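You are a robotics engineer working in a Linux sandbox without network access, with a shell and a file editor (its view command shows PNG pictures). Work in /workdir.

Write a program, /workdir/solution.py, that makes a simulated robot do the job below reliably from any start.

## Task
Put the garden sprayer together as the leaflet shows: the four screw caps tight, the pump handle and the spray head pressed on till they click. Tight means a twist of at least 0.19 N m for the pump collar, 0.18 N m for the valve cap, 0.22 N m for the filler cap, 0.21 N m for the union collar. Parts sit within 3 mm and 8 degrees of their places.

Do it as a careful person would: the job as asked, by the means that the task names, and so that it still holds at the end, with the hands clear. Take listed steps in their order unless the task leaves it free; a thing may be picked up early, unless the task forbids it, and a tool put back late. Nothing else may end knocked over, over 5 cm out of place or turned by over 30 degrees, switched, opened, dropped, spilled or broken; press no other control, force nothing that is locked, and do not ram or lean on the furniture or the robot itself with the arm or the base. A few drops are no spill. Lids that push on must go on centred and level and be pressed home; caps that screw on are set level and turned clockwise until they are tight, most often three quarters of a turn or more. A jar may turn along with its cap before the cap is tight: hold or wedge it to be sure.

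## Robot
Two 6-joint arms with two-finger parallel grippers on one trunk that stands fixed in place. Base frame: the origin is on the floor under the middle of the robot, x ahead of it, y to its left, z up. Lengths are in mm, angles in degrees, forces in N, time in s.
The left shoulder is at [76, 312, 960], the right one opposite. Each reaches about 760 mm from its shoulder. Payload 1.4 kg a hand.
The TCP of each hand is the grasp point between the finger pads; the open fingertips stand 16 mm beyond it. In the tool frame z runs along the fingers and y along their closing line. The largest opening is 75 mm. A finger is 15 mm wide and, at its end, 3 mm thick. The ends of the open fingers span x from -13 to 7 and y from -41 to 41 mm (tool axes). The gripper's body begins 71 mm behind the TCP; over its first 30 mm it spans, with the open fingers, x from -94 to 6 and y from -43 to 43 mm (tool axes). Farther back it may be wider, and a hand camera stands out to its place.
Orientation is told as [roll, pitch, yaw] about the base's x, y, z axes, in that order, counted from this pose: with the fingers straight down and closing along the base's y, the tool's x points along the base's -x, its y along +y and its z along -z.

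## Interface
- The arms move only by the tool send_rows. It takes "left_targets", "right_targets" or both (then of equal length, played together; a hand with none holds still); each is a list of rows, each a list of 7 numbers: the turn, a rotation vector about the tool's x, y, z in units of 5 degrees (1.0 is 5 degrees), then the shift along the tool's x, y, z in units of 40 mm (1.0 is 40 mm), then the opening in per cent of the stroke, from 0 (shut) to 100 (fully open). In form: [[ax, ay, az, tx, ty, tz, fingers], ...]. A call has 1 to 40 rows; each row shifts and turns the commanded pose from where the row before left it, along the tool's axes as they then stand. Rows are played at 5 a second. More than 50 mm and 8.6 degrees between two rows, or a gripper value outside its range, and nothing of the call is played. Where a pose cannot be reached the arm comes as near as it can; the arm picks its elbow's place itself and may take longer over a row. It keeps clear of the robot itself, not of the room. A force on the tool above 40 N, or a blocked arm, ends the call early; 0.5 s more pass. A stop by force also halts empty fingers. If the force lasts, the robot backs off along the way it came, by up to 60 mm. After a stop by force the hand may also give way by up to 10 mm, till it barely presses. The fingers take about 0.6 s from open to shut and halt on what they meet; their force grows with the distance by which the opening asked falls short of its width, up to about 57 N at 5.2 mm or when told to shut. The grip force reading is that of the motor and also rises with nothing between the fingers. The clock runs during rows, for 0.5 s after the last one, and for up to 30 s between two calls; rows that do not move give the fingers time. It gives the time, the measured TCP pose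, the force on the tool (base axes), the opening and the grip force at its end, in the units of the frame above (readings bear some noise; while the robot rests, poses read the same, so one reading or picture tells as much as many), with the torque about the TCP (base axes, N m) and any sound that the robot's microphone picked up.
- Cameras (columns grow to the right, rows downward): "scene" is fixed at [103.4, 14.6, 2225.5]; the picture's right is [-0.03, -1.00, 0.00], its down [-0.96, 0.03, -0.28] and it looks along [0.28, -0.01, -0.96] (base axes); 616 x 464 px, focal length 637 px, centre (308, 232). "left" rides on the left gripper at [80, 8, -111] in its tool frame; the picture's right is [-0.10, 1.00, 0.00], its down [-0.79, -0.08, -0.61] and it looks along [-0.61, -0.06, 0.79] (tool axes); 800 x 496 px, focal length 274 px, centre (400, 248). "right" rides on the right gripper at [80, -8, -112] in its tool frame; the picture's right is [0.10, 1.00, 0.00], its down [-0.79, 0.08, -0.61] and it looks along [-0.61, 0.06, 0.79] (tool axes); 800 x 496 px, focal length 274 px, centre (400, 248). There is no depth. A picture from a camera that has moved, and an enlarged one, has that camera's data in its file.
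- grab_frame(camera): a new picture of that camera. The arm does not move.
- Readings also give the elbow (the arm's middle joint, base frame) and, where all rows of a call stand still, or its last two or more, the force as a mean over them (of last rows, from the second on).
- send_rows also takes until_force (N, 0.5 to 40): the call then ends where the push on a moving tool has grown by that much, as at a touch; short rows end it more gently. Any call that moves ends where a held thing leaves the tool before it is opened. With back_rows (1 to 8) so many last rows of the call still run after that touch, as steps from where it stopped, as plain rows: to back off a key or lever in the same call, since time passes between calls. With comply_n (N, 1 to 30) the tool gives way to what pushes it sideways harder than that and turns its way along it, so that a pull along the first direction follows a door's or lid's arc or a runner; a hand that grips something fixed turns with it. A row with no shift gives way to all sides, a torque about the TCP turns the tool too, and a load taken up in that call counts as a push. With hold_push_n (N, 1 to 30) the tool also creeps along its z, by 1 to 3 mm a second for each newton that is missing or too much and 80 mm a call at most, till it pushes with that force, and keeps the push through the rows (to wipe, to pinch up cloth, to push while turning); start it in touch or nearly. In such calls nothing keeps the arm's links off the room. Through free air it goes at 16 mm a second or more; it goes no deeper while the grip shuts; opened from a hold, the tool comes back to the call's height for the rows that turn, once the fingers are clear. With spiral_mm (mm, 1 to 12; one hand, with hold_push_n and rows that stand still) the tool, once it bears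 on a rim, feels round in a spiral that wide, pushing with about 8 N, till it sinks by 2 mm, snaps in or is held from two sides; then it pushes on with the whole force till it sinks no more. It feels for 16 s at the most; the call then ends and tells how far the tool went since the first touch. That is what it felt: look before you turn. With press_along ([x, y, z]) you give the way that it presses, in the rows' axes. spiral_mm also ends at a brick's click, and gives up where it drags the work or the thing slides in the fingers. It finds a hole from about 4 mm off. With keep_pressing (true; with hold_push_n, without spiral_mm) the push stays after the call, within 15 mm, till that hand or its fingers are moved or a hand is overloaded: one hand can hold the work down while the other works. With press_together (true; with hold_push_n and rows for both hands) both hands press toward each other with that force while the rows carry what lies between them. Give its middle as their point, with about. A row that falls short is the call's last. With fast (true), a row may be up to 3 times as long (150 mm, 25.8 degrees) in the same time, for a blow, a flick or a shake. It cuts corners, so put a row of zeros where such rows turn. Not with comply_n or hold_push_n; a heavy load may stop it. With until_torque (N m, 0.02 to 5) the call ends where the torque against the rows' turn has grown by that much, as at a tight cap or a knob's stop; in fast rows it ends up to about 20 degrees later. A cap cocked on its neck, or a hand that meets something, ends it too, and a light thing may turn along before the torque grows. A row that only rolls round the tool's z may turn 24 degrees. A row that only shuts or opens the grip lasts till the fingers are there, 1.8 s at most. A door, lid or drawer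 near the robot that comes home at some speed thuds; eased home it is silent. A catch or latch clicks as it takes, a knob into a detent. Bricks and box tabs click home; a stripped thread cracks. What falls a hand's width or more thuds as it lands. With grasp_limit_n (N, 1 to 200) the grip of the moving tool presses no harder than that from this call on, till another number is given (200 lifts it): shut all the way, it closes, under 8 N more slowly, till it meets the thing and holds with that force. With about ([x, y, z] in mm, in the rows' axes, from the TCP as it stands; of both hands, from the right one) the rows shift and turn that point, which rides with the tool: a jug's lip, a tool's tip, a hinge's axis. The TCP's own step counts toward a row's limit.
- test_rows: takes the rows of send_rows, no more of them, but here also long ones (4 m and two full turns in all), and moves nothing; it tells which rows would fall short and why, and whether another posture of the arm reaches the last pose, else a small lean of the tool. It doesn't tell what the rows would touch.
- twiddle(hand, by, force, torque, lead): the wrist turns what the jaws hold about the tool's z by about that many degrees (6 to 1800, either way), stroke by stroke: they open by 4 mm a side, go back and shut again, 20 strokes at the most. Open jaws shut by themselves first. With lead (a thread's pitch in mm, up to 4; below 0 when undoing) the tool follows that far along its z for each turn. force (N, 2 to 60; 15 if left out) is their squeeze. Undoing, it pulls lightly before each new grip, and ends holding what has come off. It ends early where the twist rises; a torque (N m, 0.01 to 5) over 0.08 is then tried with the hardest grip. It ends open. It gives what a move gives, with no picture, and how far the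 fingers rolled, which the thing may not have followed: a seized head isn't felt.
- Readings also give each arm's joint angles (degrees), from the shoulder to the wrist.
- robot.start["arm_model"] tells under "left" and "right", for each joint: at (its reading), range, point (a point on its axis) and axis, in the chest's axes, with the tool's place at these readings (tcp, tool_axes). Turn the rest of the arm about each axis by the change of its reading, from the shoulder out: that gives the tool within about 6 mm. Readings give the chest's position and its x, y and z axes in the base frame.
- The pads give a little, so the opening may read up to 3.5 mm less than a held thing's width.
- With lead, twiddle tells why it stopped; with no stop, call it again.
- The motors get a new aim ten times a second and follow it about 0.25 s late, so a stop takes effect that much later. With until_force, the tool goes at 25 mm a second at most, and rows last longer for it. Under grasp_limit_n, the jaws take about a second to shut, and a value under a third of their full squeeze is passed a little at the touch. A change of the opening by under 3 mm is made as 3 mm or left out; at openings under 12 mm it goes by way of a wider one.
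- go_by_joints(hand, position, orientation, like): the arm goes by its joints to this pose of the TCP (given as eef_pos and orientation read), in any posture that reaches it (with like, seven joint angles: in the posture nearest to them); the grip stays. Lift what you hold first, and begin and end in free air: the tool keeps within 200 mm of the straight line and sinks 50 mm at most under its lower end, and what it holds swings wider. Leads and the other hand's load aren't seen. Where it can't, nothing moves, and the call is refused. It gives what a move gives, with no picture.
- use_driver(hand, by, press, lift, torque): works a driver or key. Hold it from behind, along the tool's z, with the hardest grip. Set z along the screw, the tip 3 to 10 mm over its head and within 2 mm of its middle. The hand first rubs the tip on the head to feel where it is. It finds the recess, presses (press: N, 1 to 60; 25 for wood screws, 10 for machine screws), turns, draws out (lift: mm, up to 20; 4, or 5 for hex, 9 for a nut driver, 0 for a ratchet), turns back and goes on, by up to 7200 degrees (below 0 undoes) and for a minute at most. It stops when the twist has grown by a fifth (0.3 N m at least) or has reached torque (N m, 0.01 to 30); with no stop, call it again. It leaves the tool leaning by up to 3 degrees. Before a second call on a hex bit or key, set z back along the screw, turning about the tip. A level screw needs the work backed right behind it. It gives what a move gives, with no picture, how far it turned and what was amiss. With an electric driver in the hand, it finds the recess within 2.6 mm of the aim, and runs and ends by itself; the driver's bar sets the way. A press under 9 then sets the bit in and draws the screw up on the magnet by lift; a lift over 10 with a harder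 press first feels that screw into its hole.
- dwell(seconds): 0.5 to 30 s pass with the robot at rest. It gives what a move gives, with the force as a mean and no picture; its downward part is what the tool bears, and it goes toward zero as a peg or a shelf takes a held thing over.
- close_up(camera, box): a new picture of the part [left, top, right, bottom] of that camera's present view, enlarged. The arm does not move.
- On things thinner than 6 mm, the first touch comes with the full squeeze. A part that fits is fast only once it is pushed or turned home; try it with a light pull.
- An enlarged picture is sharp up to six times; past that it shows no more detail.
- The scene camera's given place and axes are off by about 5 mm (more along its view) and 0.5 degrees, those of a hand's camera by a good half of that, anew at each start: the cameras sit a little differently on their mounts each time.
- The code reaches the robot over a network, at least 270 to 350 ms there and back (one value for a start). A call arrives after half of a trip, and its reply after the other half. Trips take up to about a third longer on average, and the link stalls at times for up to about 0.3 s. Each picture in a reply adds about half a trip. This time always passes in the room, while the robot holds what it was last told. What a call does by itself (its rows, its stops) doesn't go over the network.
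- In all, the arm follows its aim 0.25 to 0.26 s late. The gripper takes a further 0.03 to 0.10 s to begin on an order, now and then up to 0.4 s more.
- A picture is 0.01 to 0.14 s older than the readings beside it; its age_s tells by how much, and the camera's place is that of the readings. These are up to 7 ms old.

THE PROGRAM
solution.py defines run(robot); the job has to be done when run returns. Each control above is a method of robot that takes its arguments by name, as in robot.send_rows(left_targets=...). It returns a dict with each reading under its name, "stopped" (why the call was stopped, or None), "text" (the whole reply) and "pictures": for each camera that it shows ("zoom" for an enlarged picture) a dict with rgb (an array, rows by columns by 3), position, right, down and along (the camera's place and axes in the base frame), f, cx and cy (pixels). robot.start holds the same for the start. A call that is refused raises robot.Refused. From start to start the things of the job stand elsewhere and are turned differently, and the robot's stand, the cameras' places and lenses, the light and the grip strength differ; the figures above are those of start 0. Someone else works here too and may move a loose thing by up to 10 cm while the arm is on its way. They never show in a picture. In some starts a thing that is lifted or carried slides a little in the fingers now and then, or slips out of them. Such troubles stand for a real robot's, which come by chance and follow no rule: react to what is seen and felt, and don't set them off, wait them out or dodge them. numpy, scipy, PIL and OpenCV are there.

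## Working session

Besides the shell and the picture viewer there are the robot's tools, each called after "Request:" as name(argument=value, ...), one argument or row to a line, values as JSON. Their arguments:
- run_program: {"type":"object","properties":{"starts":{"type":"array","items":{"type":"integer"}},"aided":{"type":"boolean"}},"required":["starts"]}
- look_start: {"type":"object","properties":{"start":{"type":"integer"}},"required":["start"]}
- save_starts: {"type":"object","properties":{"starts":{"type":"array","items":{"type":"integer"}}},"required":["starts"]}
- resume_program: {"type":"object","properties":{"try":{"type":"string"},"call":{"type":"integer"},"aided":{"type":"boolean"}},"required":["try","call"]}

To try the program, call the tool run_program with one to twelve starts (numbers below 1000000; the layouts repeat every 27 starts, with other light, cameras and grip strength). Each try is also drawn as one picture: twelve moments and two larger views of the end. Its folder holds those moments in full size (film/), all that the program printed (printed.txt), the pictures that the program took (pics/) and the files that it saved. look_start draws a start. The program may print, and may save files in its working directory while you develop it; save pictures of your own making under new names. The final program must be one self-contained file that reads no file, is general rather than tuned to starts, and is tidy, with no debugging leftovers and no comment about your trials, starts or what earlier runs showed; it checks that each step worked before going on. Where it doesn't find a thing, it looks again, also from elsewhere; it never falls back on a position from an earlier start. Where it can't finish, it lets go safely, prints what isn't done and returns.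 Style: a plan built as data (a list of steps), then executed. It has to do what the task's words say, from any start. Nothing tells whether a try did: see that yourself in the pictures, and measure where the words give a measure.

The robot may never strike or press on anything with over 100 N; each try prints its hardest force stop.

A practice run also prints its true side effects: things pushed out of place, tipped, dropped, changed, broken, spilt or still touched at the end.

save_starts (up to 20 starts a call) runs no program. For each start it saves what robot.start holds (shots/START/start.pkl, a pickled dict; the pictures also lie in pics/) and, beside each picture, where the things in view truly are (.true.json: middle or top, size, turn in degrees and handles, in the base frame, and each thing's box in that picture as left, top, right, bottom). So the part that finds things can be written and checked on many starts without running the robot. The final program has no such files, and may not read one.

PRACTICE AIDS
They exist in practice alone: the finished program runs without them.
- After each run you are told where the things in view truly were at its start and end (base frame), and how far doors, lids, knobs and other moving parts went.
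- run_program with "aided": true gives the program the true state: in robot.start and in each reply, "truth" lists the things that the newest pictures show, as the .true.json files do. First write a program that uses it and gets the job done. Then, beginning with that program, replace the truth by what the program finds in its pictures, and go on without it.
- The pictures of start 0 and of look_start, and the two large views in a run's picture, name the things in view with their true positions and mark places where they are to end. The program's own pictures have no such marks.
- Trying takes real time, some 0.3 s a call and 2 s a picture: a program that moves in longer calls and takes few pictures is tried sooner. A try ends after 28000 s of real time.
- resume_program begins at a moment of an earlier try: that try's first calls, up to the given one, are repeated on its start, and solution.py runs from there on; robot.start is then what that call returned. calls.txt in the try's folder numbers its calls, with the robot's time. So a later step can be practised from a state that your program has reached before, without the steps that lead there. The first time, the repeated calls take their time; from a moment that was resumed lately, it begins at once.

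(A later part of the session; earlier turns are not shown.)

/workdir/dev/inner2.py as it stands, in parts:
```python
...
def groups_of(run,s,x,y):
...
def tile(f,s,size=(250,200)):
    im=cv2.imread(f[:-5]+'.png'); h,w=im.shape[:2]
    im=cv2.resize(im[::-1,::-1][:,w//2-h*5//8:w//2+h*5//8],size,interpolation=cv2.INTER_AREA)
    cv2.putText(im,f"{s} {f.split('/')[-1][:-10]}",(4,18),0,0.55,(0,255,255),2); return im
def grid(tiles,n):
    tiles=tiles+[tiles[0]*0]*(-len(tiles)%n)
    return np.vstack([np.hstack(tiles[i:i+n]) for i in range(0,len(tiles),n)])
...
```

Request:
run_program(
  starts=[263,264,265,266,267,269,270,271,288,1083],
)

```text
start 263: the program ran to its end; ended at 2267 s after 990 calls; force stops 0; side effects: none; picture: runs/077_start263/film.png
truly, at the start (base frame, mm): neck seal middle [586.0, 243.0, 765.0], turned -52.0 degrees; pump barrel middle [657.0, 202.0, 808.0], turned -107.0 degrees; piston rod middle [560.0, 112.0, 832.0], turned -90.0 degrees; guide bush middle [496.0, 71.0, 770.0], turned 112.0 degrees; valve pin middle [435.0, 97.0, 786.0], turned 87.0 degrees; valve spring middle [300.0, 169.0, 772.0], turned 50.0 degrees; filler sieve middle [388.0, -123.0, 783.0], turned -39.0 degrees; dip tube middle [560.0, -273.0, 811.0], turned -90.0 degrees; brass riser middle [360.0, -301.0, 793.0], turned -108.0 degrees; pump collar middle [484.0, 222.0, 783.0], turned 151.0 degrees; pump handle middle [370.0, 205.0, 777.0], turned 75.0 degrees; valve cap middle [304.0, 89.0, 775.0], turned -78.0 degrees; filler cap middle [305.0, -190.0, 774.0], turned 153.0 degrees; union collar middle [464.0, -257.0, 778.0], turned 21.0 degrees; spray head middle [480.0, -369.0, 773.0], turned 1.0 degrees; sprayer tank middle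 [500.0, -83.0, 809.0], turned -90.0 degrees
truly, at the end (base frame, mm): piston rod middle [501.0, -82.0, 854.0], turned -108.0 degrees; guide bush middle [501.0, -82.0, 873.0], turned 96.0 degrees; valve pin middle [543.0, -7.0, 864.0], turned 87.0 degrees; brass riser middle [501.0, -159.0, 889.0], turned -83.0 degrees; pump collar middle [501.0, -83.0, 865.0], turned 126.0 degrees; pump handle middle [501.0, -82.0, 923.0], turned 50.0 degrees; valve cap middle [543.0, -7.0, 857.0], turned -66.0 degrees; filler cap middle [471.0, -7.0, 854.0], turned 171.0 degrees; union collar middle [501.0, -159.0, 860.0], turned 16.0 degrees; spray head middle [501.0, -185.0, 923.0], turned -91.0 degrees; red tea towel middle [621.0, 524.0, 782.0], its own corners [[574.0, 654.0, 751.0], [604.0, 495.0, 751.0], [669.0, 471.0, 757.0], [638.0, 590.0, 815.0]], 14% lying open; green plug middle [487.0, -654.0, 756.0], turned -90.0 degrees; green tube middle [381.0, -684.0, 754.0]; sprayer tank middle [501.0, -83.0, 809.0], turned -90.0 degrees; green plug middle [487.0, -714.0, 756.0], turned -90.0 degrees; garden sprayer board middle [545.0, -83.0, 773.0], turned -90.0 degrees
The filler cap is tight at 0.43 N m.
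The valve cap is tight at 0.54 N m.
The union collar is tight at 0.64 N m.
fit the pump collar: the pump collar has slipped out of the fingers
The pump collar is tight at 0.55 N m.
The sprayer is put together.

start 264: the program ran to its end; ended at 2187 s after 1015 calls; force stops 0; side effects: none; picture: runs/077_start264/film.png
truly, at the start (base frame, mm): neck seal middle [346.0, 149.0, 768.0], turned -86.0 degrees; pump barrel middle [642.0, 236.0, 770.0], turned 178.0 degrees; piston rod middle [610.0, 62.0, 832.0], turned -90.0 degrees; guide bush middle [443.0, 182.0, 770.0], turned -44.0 degrees; valve pin middle [534.0, -5.0, 786.0], turned 11.0 degrees; valve spring middle [403.0, 51.0, 772.0], turned -24.0 degrees; filler sieve middle [384.0, -153.0, 783.0], turned 168.0 degrees; dip tube middle [610.0, -323.0, 811.0], turned -90.0 degrees; brass riser middle [440.0, -395.0, 793.0], turned 152.0 degrees; pump collar middle [506.0, 89.0, 783.0], turned -121.0 degrees; pump handle middle [353.0, -80.0, 777.0], turned -163.0 degrees; valve cap middle [346.0, 38.0, 775.0], turned 43.0 degrees; filler cap middle [375.0, -224.0, 774.0], turned 127.0 degrees; union collar middle [446.0, -121.0, 778.0], turned 114.0 degrees; spray head middle [536.0, -466.0, 767.0], turned 147.0 degrees; sprayer tank middle [550.0, -133.0, 809.0], turned -90.0 degrees
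truly, at the end (base frame, mm): piston rod middle [550.0, -132.0, 854.0], turned -112.0 degrees; guide bush middle [550.0, -132.0, 873.0], turned -61.0 degrees; valve pin middle [593.0, -57.0, 864.0], turned 17.0 degrees; brass riser middle [551.0, -209.0, 889.0], turned 178.0 degrees; pump collar middle [551.0, -133.0, 865.0], turned -132.0 degrees; pump handle middle [550.0, -132.0, 923.0], turned 179.0 degrees; valve cap middle [593.0, -57.0, 857.0], turned 4.0 degrees; filler cap middle [521.0, -57.0, 854.0], turned 130.0 degrees; union collar middle [551.0, -209.0, 860.0], turned 101.0 degrees; spray head middle [551.0, -234.0, 923.0], turned -90.0 degrees; sprayer tank middle [551.0, -133.0, 809.0], turned -90.0 degrees; red tea towel middle [671.0, 474.0, 782.0], its own corners [[624.0, 604.0, 751.0], [654.0, 445.0, 751.0], [719.0, 421.0, 757.0], [688.0, 540.0, 815.0]], 14% lying open; garden sprayer board middle [595.0, -133.0, 773.0], turned -90.0 degrees; green tube middle [431.0, -734.0, 754.0]; green plug middle [537.0, -704.0, 756.0], turned -90.0 degrees
The filler cap is tight at 0.54 N m.
The valve cap is tight at 0.47 N m.
The union collar is tight at 0.43 N m.
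The pump collar is tight at 0.41 N m.
The sprayer is put together.

start 265: the program ran to its end; ended at 2412 s after 1060 calls; force stops 0; side effects: none; picture: runs/077_start265/film.png
truly, at the start (base frame, mm): neck seal middle [379.0, 147.0, 768.0], turned 159.0 degrees; pump barrel middle [709.0, 133.0, 808.0], turned -55.0 degrees; piston rod middle [610.0, 62.0, 832.0], turned -90.0 degrees; guide bush middle [557.0, 22.0, 770.0], turned 134.0 degrees; valve pin middle [479.0, 71.0, 786.0], turned 23.0 degrees; valve spring middle [327.0, 113.0, 760.0], turned -89.0 degrees; filler sieve middle [372.0, -401.0, 783.0], turned 146.0 degrees; dip tube middle [610.0, -323.0, 811.0], turned -90.0 degrees; brass riser middle [559.0, -287.0, 793.0], turned -33.0 degrees; pump collar middle [368.0, -94.0, 783.0], turned 66.0 degrees; pump handle middle [440.0, 132.0, 777.0], turned -90.0 degrees; valve cap middle [380.0, 36.0, 775.0], turned 33.0 degrees; filler cap middle [360.0, -214.0, 774.0], turned -144.0 degrees; union collar middle [451.0, -322.0, 778.0], turned -26.0 degrees; spray head middle [478.0, -387.0, 773.0], turned 16.0 degrees; sprayer tank middle [550.0, -133.0, 809.0], turned -90.0 degrees
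truly, at the end (base frame, mm): piston rod middle [551.0, -132.0, 854.0], turned -100.0 degrees; guide bush middle [551.0, -132.0, 873.0], turned 161.0 degrees; valve pin middle [593.0, -56.0, 864.0], turned 19.0 degrees; brass riser middle [550.0, -209.0, 889.0], turned -28.0 degrees; pump collar middle [550.0, -132.0, 865.0], turned 52.0 degrees; pump handle middle [551.0, -132.0, 923.0], turned -97.0 degrees; valve cap middle [593.0, -57.0, 857.0], turned -4.0 degrees; filler cap middle [521.0, -56.0, 854.0], turned -140.0 degrees; union collar middle [550.0, -208.0, 860.0], turned -26.0 degrees; spray head middle [550.0, -235.0, 923.0], turned -90.0 degrees; sprayer tank middle [550.0, -132.0, 809.0], turned -90.0 degrees; red tea towel middle [671.0, 474.0, 782.0], its own corners [[624.0, 604.0, 751.0], [654.0, 445.0, 751.0], [719.0, 421.0, 757.0], [688.0, 540.0, 815.0]], 14% lying open; garden sprayer board middle [595.0, -133.0, 773.0], turned -90.0 degrees; green tube middle [431.0, -734.0, 754.0]; green plug middle [537.0, -704.0, 756.0], turned -90.0 degrees
The filler cap is tight at 0.73 N m.
The valve cap is tight at 0.71 N m.
The union collar is tight at 0.72 N m.
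The pump collar is tight at 0.58 N m.
The sprayer is put together.

start 266: the program ran to its end; ended at 2095 s after 935 calls; force stops 0; side effects: none; picture: runs/077_start266/film.png
truly, at the start (base frame, mm): neck seal middle [289.0, 202.0, 768.0], turned -76.0 degrees; pump barrel middle [608.0, 298.0, 808.0], turned 22.0 degrees; piston rod middle [560.0, 212.0, 832.0], turned -90.0 degrees; guide bush middle [531.0, 158.0, 770.0], turned 175.0 degrees; valve pin middle [390.0, 248.0, 786.0], turned 153.0 degrees; valve spring middle [278.0, 97.0, 760.0], turned -167.0 degrees; filler sieve middle [306.0, -103.0, 783.0], turned 4.0 degrees; dip tube middle [560.0, -173.0, 811.0], turned -90.0 degrees; brass riser middle [555.0, -360.0, 758.0], turned 153.0 degrees; pump collar middle [477.0, 321.0, 783.0], turned -19.0 degrees; pump handle middle [341.0, 280.0, 777.0], turned 99.0 degrees; valve cap middle [386.0, 58.0, 775.0], turned -115.0 degrees; filler cap middle [424.0, -297.0, 774.0], turned -19.0 degrees; union collar middle [401.0, -238.0, 778.0], turned -177.0 degrees; spray head middle [613.0, -324.0, 767.0], turned -23.0 degrees; green tube middle [381.0, -584.0, 754.0]
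truly, at the end (base frame, mm): piston rod middle [501.0, 18.0, 854.0], turned -108.0 degrees; guide bush middle [501.0, 18.0, 873.0], turned -143.0 degrees; valve pin middle [542.0, 93.0, 864.0], turned 145.0 degrees; brass riser middle [500.0, -59.0, 889.0], turned 12.0 degrees; pump collar middle [500.0, 17.0, 865.0], turned -50.0 degrees; pump handle middle [501.0, 18.0, 923.0], turned 118.0 degrees; valve cap middle [542.0, 93.0, 857.0], turned -118.0 degrees; filler cap middle [470.0, 93.0, 854.0], turned 18.0 degrees; union collar middle [500.0, -59.0, 860.0], turned -179.0 degrees; spray head middle [500.0, -84.0, 923.0], turned -91.0 degrees; green tube middle [381.0, -584.0, 754.0]; green plug middle [488.0, -554.0, 756.0], turned -90.0 degrees; green plug middle [488.0, -614.0, 756.0], turned -90.0 degrees; red plug middle [488.0, -680.0, 756.0], turned -90.0 degrees; red tube middle [382.0, -710.0, 754.0]; red tea towel middle [621.0, 624.0, 782.0], its own corners [[574.0, 754.0, 751.0], [603.0, 595.0, 751.0], [669.0, 571.0, 757.0], [638.0, 690.0, 815.0]], 14% lying open
The filler cap is tight at 0.39 N m.
The valve cap is tight at 0.69 N m.
The union collar is tight at 0.88 N m.
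The pump collar is tight at 0.52 N m.
The sprayer is put together.

start 267: the program ran to its end; ended at 2201 s after 1032 calls; force stops 0; side effects: none; picture: runs/077_start267/film.png
truly, at the start (base frame, mm): neck seal middle [512.0, 164.0, 768.0], turned -63.0 degrees; pump barrel middle [656.0, 295.0, 808.0], turned 113.0 degrees; piston rod middle [610.0, 212.0, 832.0], turned -90.0 degrees; guide bush middle [359.0, 73.0, 770.0], turned -149.0 degrees; valve pin middle [525.0, 380.0, 755.0], turned 30.0 degrees; valve spring middle [358.0, 130.0, 772.0], turned -19.0 degrees; filler sieve middle [547.0, -194.0, 783.0], turned 173.0 degrees; dip tube middle [610.0, -173.0, 811.0], turned -90.0 degrees; brass riser middle [459.0, -178.0, 793.0], turned 120.0 degrees; pump collar middle [493.0, 261.0, 783.0], turned 61.0 degrees; pump handle middle [382.0, 268.0, 777.0], turned -70.0 degrees; valve cap middle [347.0, 175.0, 775.0], turned 168.0 degrees; filler cap middle [402.0, -5.0, 774.0], turned -142.0 degrees; union collar middle [499.0, -128.0, 778.0], turned 86.0 degrees; spray head middle [550.0, -304.0, 767.0], turned 58.0 degrees; green tube middle [431.0, -584.0, 754.0]
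truly, at the end (base frame, mm): piston rod middle [552.0, 16.0, 854.0], turned -105.0 degrees; valve pin middle [593.0, 92.0, 864.0], turned 140.0 degrees; brass riser middle [551.0, -59.0, 889.0], turned 135.0 degrees; pump collar middle [551.0, 17.0, 865.0], turned 40.0 degrees; pump handle middle [552.0, 16.0, 923.0], turned -93.0 degrees; valve cap middle [593.0, 92.0, 857.0], turned 152.0 degrees; filler cap middle [521.0, 93.0, 854.0], turned -143.0 degrees; union collar middle [551.0, -59.0, 860.0], turned 67.0 degrees; spray head middle [551.0, -85.0, 923.0], turned -91.0 degrees; green tube middle [431.0, -584.0, 754.0]; green plug middle [537.0, -554.0, 756.0], turned -90.0 degrees; green plug middle [537.0, -614.0, 756.0], turned -90.0 degrees; red tube middle [431.0, -710.0, 754.0]; red plug middle [537.0, -680.0, 756.0], turned -90.0 degrees; sprayer tank middle [551.0, 17.0, 809.0], turned -90.0 degrees; red plug middle [537.0, -740.0, 756.0], turned -90.0 degrees
The filler cap is tight at 0.46 N m.
The valve cap is tight at 0.58 N m.
fit the union collar: the union collar isn't where it was
The union collar is tight at 0.49 N m.
The pump collar is tight at 0.59 N m.
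The sprayer is put together.

start 269: the program ran to its end; ended at 2313 s after 1001 calls; force stops 0; side effects: none; picture: runs/077_start269/film.png
truly, at the start (base frame, mm): neck seal middle [415.0, 197.0, 768.0], turned -90.0 degrees; pump barrel middle [626.0, 318.0, 808.0], turned 133.0 degrees; piston rod middle [560.0, 212.0, 832.0], turned -90.0 degrees; guide bush middle [511.0, 220.0, 770.0], turned 178.0 degrees; valve pin middle [304.0, 183.0, 786.0], turned -10.0 degrees; valve spring middle [293.0, 257.0, 772.0], turned -79.0 degrees; filler sieve middle [391.0, 1.0, 783.0], turned 36.0 degrees; dip tube middle [560.0, -173.0, 811.0], turned -90.0 degrees; brass riser middle [407.0, -177.0, 793.0], turned 149.0 degrees; pump collar middle [458.0, 300.0, 783.0], turned -104.0 degrees; pump handle middle [362.0, 280.0, 777.0], turned -74.0 degrees; valve cap middle [319.0, 370.0, 765.0], turned 7.0 degrees; filler cap middle [334.0, -213.0, 774.0], turned -15.0 degrees; union collar middle [496.0, -132.0, 778.0], turned -41.0 degrees; spray head middle [485.0, -236.0, 773.0], turned 127.0 degrees; green tube middle [381.0, -584.0, 754.0]
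truly, at the end (base frame, mm): piston rod middle [501.0, 17.0, 854.0], turned -109.0 degrees; guide bush middle [501.0, 16.0, 873.0], turned 155.0 degrees; valve pin middle [543.0, 93.0, 864.0], turned 11.0 degrees; brass riser middle [501.0, -59.0, 889.0], turned 154.0 degrees; pump collar middle [501.0, 17.0, 865.0], turned -133.0 degrees; pump handle middle [501.0, 17.0, 923.0], turned -107.0 degrees; valve cap middle [543.0, 93.0, 857.0], turned -68.0 degrees; filler cap middle [471.0, 93.0, 854.0], turned -7.0 degrees; union collar middle [501.0, -59.0, 860.0], turned -66.0 degrees; spray head middle [501.0, -84.0, 923.0], turned -91.0 degrees; green tube middle [381.0, -584.0, 754.0]; green plug middle [488.0, -554.0, 756.0], turned -90.0 degrees; green plug middle [488.0, -614.0, 756.0], turned -90.0 degrees; red plug middle [488.0, -680.0, 756.0], turned -90.0 degrees; red tube middle [382.0, -710.0, 754.0]; red tea towel middle [621.0, 624.0, 782.0], its own corners [[574.0, 754.0, 751.0], [603.0, 595.0, 751.0], [669.0, 571.0, 757.0], [638.0, 690.0, 815.0]], 14% lying open
The filler cap is tight at 0.60 N m.
The valve cap is tight at 0.61 N m.
The union collar is tight at 0.69 N m.
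The pump collar is tight at 0.50 N m.
The sprayer is put together.

start 270: the program ran to its end; ended at 2376 s after 1107 calls; force stops 0; side effects: none; picture: runs/077_start270/film.png
truly, at the start (base frame, mm): neck seal middle [575.0, 109.0, 768.0], turned 79.0 degrees; pump barrel middle [739.0, 223.0, 808.0], turned 123.0 degrees; piston rod middle [660.0, 162.0, 832.0], turned -90.0 degrees; guide bush middle [502.0, 232.0, 770.0], turned 33.0 degrees; valve pin middle [418.0, 203.0, 786.0], turned 91.0 degrees; valve spring middle [450.0, 159.0, 772.0], turned 0.0 degrees; filler sieve middle [485.0, -95.0, 783.0], turned -20.0 degrees; dip tube middle [660.0, -223.0, 811.0], turned -90.0 degrees; brass riser middle [482.0, -204.0, 793.0], turned 161.0 degrees; pump collar middle [588.0, 219.0, 783.0], turned 137.0 degrees; pump handle middle [416.0, 310.0, 768.0], turned -24.0 degrees; valve cap middle [497.0, 161.0, 775.0], turned 3.0 degrees; filler cap middle [390.0, -270.0, 774.0], turned 97.0 degrees; union collar middle [396.0, -9.0, 778.0], turned 110.0 degrees; spray head middle [574.0, -357.0, 768.0], turned 132.0 degrees; green tube middle [481.0, -634.0, 754.0]
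truly, at the end (base frame, mm): piston rod middle [602.0, -33.0, 854.0], turned -105.0 degrees; guide bush middle [602.0, -33.0, 873.0], turned 15.0 degrees; valve pin middle [643.0, 43.0, 864.0], turned 87.0 degrees; brass riser middle [601.0, -109.0, 889.0], turned 172.0 degrees; pump collar middle [601.0, -33.0, 865.0], turned 117.0 degrees; pump handle middle [602.0, -33.0, 923.0], turned -151.0 degrees; valve cap middle [643.0, 43.0, 857.0], turned -25.0 degrees; filler cap middle [571.0, 43.0, 854.0], turned 113.0 degrees; union collar middle [601.0, -109.0, 860.0], turned 72.0 degrees; spray head middle [601.0, -135.0, 923.0], turned -91.0 degrees; green tube middle [481.0, -634.0, 754.0]; green plug middle [588.0, -604.0, 756.0], turned -90.0 degrees; green plug middle [588.0, -664.0, 756.0], turned -90.0 degrees; red tea towel middle [721.0, 574.0, 782.0], its own corners [[674.0, 704.0, 751.0], [703.0, 545.0, 751.0], [769.0, 522.0, 757.0], [738.0, 640.0, 815.0]], 14% lying open
The filler cap is tight at 0.54 N m.
The valve cap is tight at 0.45 N m.
The union collar is tight at 0.68 N m.
The pump collar is tight at 0.41 N m.
The sprayer is put together.

start 271: the program ran to its end; ended at 2366 s after 1041 calls; force stops 0; side effects: none; picture: runs/077_start271/film.png
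truly, at the start (base frame, mm): neck seal middle [385.0, 146.0, 768.0], turned -55.0 degrees; pump barrel middle [391.0, 236.0, 808.0], turned -132.0 degrees; piston rod middle [560.0, 112.0, 832.0], turned -90.0 degrees; guide bush middle [302.0, 177.0, 770.0], turned -165.0 degrees; valve pin middle [396.0, 27.0, 786.0], turned 38.0 degrees; valve spring middle [505.0, 235.0, 772.0], turned 137.0 degrees; filler sieve middle [505.0, -301.0, 783.0], turned -11.0 degrees; dip tube middle [560.0, -273.0, 811.0], turned -90.0 degrees; brass riser middle [642.0, -378.0, 793.0], turned -169.0 degrees; pump collar middle [475.0, 182.0, 783.0], turned -90.0 degrees; pump handle middle [628.0, 178.0, 777.0], turned -149.0 degrees; valve cap middle [301.0, 27.0, 775.0], turned -166.0 degrees; filler cap middle [291.0, -227.0, 774.0], turned 26.0 degrees; union collar middle [287.0, -156.0, 778.0], turned -159.0 degrees; spray head middle [404.0, -268.0, 773.0], turned 92.0 degrees; green tube middle [382.0, -684.0, 754.0]
truly, at the end (base frame, mm): piston rod middle [500.0, -82.0, 854.0], turned -109.0 degrees; guide bush middle [500.0, -82.0, 873.0], turned 170.0 degrees; valve pin middle [542.0, -7.0, 864.0], turned 48.0 degrees; brass riser middle [499.0, -158.0, 889.0], turned -158.0 degrees; pump collar middle [500.0, -83.0, 865.0], turned -112.0 degrees; pump handle middle [500.0, -82.0, 923.0], turned -174.0 degrees; valve cap middle [543.0, -7.0, 857.0], turned -166.0 degrees; filler cap middle [471.0, -7.0, 854.0], turned -6.0 degrees; union collar middle [499.0, -159.0, 860.0], turned 147.0 degrees; spray head middle [499.0, -184.0, 923.0], turned -91.0 degrees; red tea towel middle [621.0, 524.0, 782.0], its own corners [[574.0, 654.0, 751.0], [603.0, 495.0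, 751.0], [669.0, 471.0, 757.0], [638.0, 590.0, 815.0]], 14% lying open; green plug middle [488.0, -654.0, 756.0], turned -90.0 degrees; sprayer tank middle [500.0, -83.0, 809.0], turned -90.0 degrees; green tube middle [382.0, -684.0, 754.0]; green plug middle [488.0, -714.0, 756.0], turned -90.0 degrees; garden sprayer board middle [545.0, -83.0, 773.0], turned -90.0 degrees
fit the seal: the seal isn't where it was
The filler cap is tight at 0.55 N m.
The valve cap is tight at 0.53 N m.
The union collar is tight at 0.50 N m.
The pump collar is tight at 0.40 N m.
The sprayer is put together.

start 288: the program ran to its end; ended at 2523 s after 1202 calls; force stops 0; side effects: none; picture: runs/077_start288/film.png
truly, at the start (base frame, mm): neck seal middle [392.0, 92.0, 768.0], turned -82.0 degrees; pump barrel middle [660.0, 282.0, 808.0], turned -90.0 degrees; piston rod middle [660.0, 212.0, 832.0], turned -90.0 degrees; guide bush middle [544.0, 163.0, 770.0], turned 146.0 degrees; valve pin middle [594.0, 153.0, 786.0], turned 107.0 degrees; valve spring middle [654.0, 344.0, 761.0], turned -65.0 degrees; filler sieve middle [395.0, -233.0, 783.0], turned 92.0 degrees; dip tube middle [660.0, -173.0, 811.0], turned -90.0 degrees; brass riser middle [494.0, -215.0, 793.0], turned -101.0 degrees; pump collar middle [527.0, 350.0, 780.0], turned 39.0 degrees; pump handle middle [393.0, 204.0, 777.0], turned 178.0 degrees; valve cap middle [439.0, 276.0, 775.0], turned -147.0 degrees; filler cap middle [415.0, -78.0, 774.0], turned -164.0 degrees; union collar middle [604.0, -160.0, 778.0], turned 54.0 degrees; spray head middle [559.0, -304.0, 768.0], turned -51.0 degrees; green tube middle [481.0, -584.0, 754.0]
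truly, at the end (base frame, mm): piston rod middle [600.0, 17.0, 854.0], turned -110.0 degrees; valve pin middle [642.0, 93.0, 864.0], turned 110.0 degrees; brass riser middle [600.0, -59.0, 889.0], turned -92.0 degrees; pump collar middle [600.0, 17.0, 865.0], turned -2.0 degrees; pump handle middle [600.0, 17.0, 923.0], turned 163.0 degrees; valve cap middle [643.0, 92.0, 857.0], turned -177.0 degrees; filler cap middle [571.0, 93.0, 854.0], turned -150.0 degrees; union collar middle [600.0, -59.0, 860.0], turned 39.0 degrees; spray head middle [600.0, -84.0, 923.0], turned -90.0 degrees; green tube middle [481.0, -584.0, 754.0]; green plug middle [587.0, -554.0, 756.0], turned -90.0 degrees; green plug middle [587.0, -614.0, 756.0], turned -90.0 degrees; red tube middle [481.0, -710.0, 754.0]; red plug middle [587.0, -680.0, 756.0], turned -90.0 degrees
fit the spring: the spring isn't seen in the hand
The filler cap is tight at 0.76 N m.
The valve cap is tight at 0.26 N m.
The union collar is tight at 0.53 N m.
The pump collar is tight at 0.59 N m.
The sprayer is put together.

start 1083: the program ran to its end; ended at 2178 s after 952 calls; force stops 0; side effects: none; picture: runs/077_start1083/film.png
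truly, at the start (base frame, mm): neck seal middle [365.0, 197.0, 768.0], turned -90.0 degrees; pump barrel middle [300.0, 188.0, 808.0], turned 47.0 degrees; piston rod middle [510.0, 212.0, 832.0], turned -90.0 degrees; guide bush middle [450.0, 161.0, 770.0], turned -146.0 degrees; valve pin middle [362.0, 300.0, 786.0], turned -44.0 degrees; valve spring middle [281.0, 285.0, 772.0], turned 100.0 degrees; filler sieve middle [259.0, -26.0, 783.0], turned -127.0 degrees; dip tube middle [510.0, -173.0, 811.0], turned -90.0 degrees; brass riser middle [392.0, -125.0, 793.0], turned 52.0 degrees; pump collar middle [440.0, 314.0, 783.0], turned -94.0 degrees; pump handle middle [334.0, 70.0, 777.0], turned 38.0 degrees; valve cap middle [247.0, 62.0, 775.0], turned -150.0 degrees; filler cap middle [266.0, -234.0, 774.0], turned -43.0 degrees; union collar middle [502.0, -285.0, 778.0], turned 83.0 degrees; spray head middle [372.0, -279.0, 773.0], turned 106.0 degrees; sprayer tank middle [450.0, 17.0, 809.0], turned -90.0 degrees
truly, at the end (base frame, mm): piston rod middle [450.0, 17.0, 854.0], turned -120.0 degrees; guide bush middle [450.0, 17.0, 873.0], turned -121.0 degrees; valve pin middle [493.0, 92.0, 864.0], turned -69.0 degrees; brass riser middle [450.0, -59.0, 889.0], turned 54.0 degrees; pump collar middle [450.0, 16.0, 865.0], turned -132.0 degrees; pump handle middle [450.0, 17.0, 923.0], turned 40.0 degrees; valve cap middle [493.0, 92.0, 857.0], turned -130.0 degrees; filler cap middle [421.0, 93.0, 854.0], turned -89.0 degrees; union collar middle [450.0, -60.0, 860.0], turned 83.0 degrees; spray head middle [450.0, -85.0, 923.0], turned -91.0 degrees; green plug middle [437.0, -554.0, 756.0], turned -90.0 degrees; green tube middle [331.0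, -584.0, 754.0]; green plug middle [437.0, -614.0, 756.0], turned -90.0 degrees; red plug middle [437.0, -680.0, 756.0], turned -90.0 degrees; red tea towel middle [571.0, 624.0, 782.0], its own corners [[524.0, 754.0, 751.0], [554.0, 595.0, 751.0], [619.0, 571.0, 757.0], [588.0, 690.0, 815.0]], 14% lying open; red tube middle [331.0, -710.0, 754.0]
The filler cap is tight at 0.74 N m.
The valve cap is tight at 0.57 N m.
The union collar is tight at 0.52 N m.
The pump collar is tight at 0.53 N m.
The sprayer is put together.
```

```bash
cd /workdir; md5sum solution.py /tmp/solution_final_e.py runs/077_start288/solution.py; grep -n "open(\|#D\|pickle\|truth\|hooks" solution.py | head; cat > /tmp/m77.py <<'E'
import sys;sys.path.insert(0,'dev')
import cv2
from inner2 import *
tanks={263:(501,-83),264:(551,-133),265:(550,-132),266:(500,17),267:(551,17),269:(501,17),270:(601,-33),271:(500,-83),288:(600,17),1083:(450,17)}
rows=[[],[],[]]
for s,(x,y) in tanks.items():
    G=groups_of('077',s,x,y)
    print(s,' '.join(f"{g[0][0][0]}{len(g)}" for g in G))
    valve=[g for g in G if g[0][0]=='valve']
    filler=[g for g in G if g[0][0]=='filler']
    k=G.index(filler[1])
    nxt=next(g for g in G[k:] if g[0][0]=='valve')
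    rows[0].append(tile(nxt[0][1],s,(290,232)))
    rows[1].append(tile(G[k-1][-1][1],s,(290,232)))
cv2.imwrite('/tmp/inner77.png',grid(rows[0]+rows[1],5))
E
timeout 100 python /tmp/m77.py
```

```text
50d947309213e157c30a5a80c40f7ad5  solution.py
50d947309213e157c30a5a80c40f7ad5  /tmp/solution_final_e.py
50d947309213e157c30a5a80c40f7ad5  runs/077_start288/solution.py
263 f4 p4 v6 u5 v5 p5 u4 p9 f9 v10 u11 p10 u10 p4
264 f4 p4 v4 u4 v5 p4 u4 p9 f11 v14 u11 p10 u7 p7
265 f4 p4 v4 u5 v7 p5 u4 p9 f10 v11 u11 p11 u8 p7
266 f4 p4 v4 u4 v4 p5 u4 p9 f8 v9 u10 p11 u9 p6
267 f4 p3 v6 u5 v4 p5 u4 p10 f9 v12 u10 p11 u7 p6
269 f6 p4 v5 u4 v7 p5 u4 p12 f9 v10 u11 p12 u8 p6
270 f4 p7 v4 u4 v14 p6 u4 p12 f11 v13 u11 p13 u7 p6
271 f4 p5 v4 u3 v6 p7 u4 p9 f9 v10 u11 p11 u9 p6
288 f4 p4 v4 u4 v12 p6 u4 p9 f11 v12 u10 p12 u10 p6
1083 f4 p4 v4 u5 v4 p5 u4 p10 f8 v8 u11 p11 u9 p6
```

View /tmp/inner77.png

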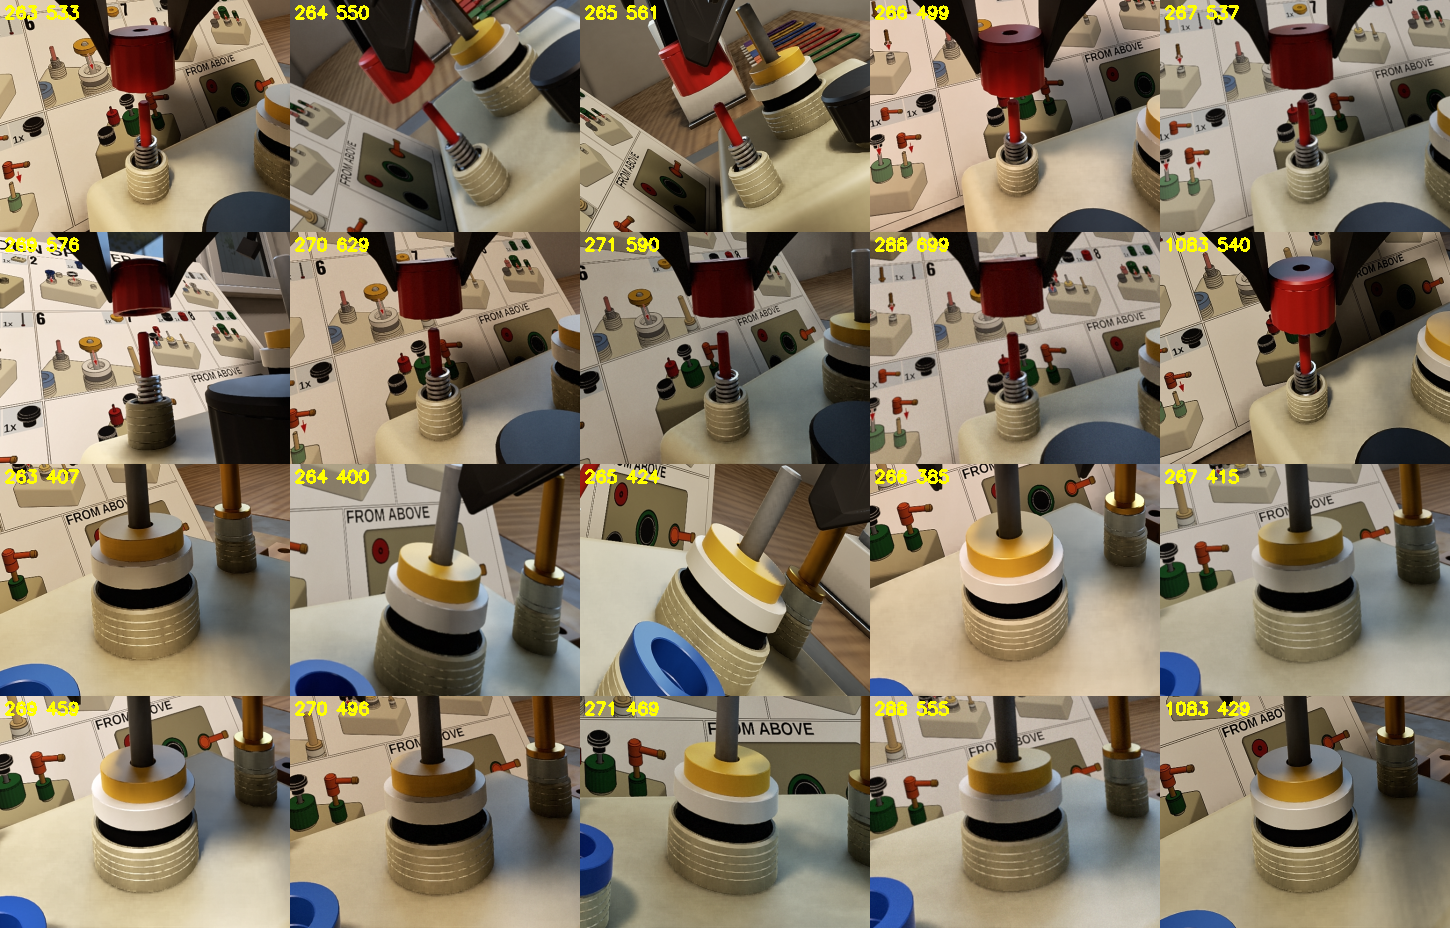

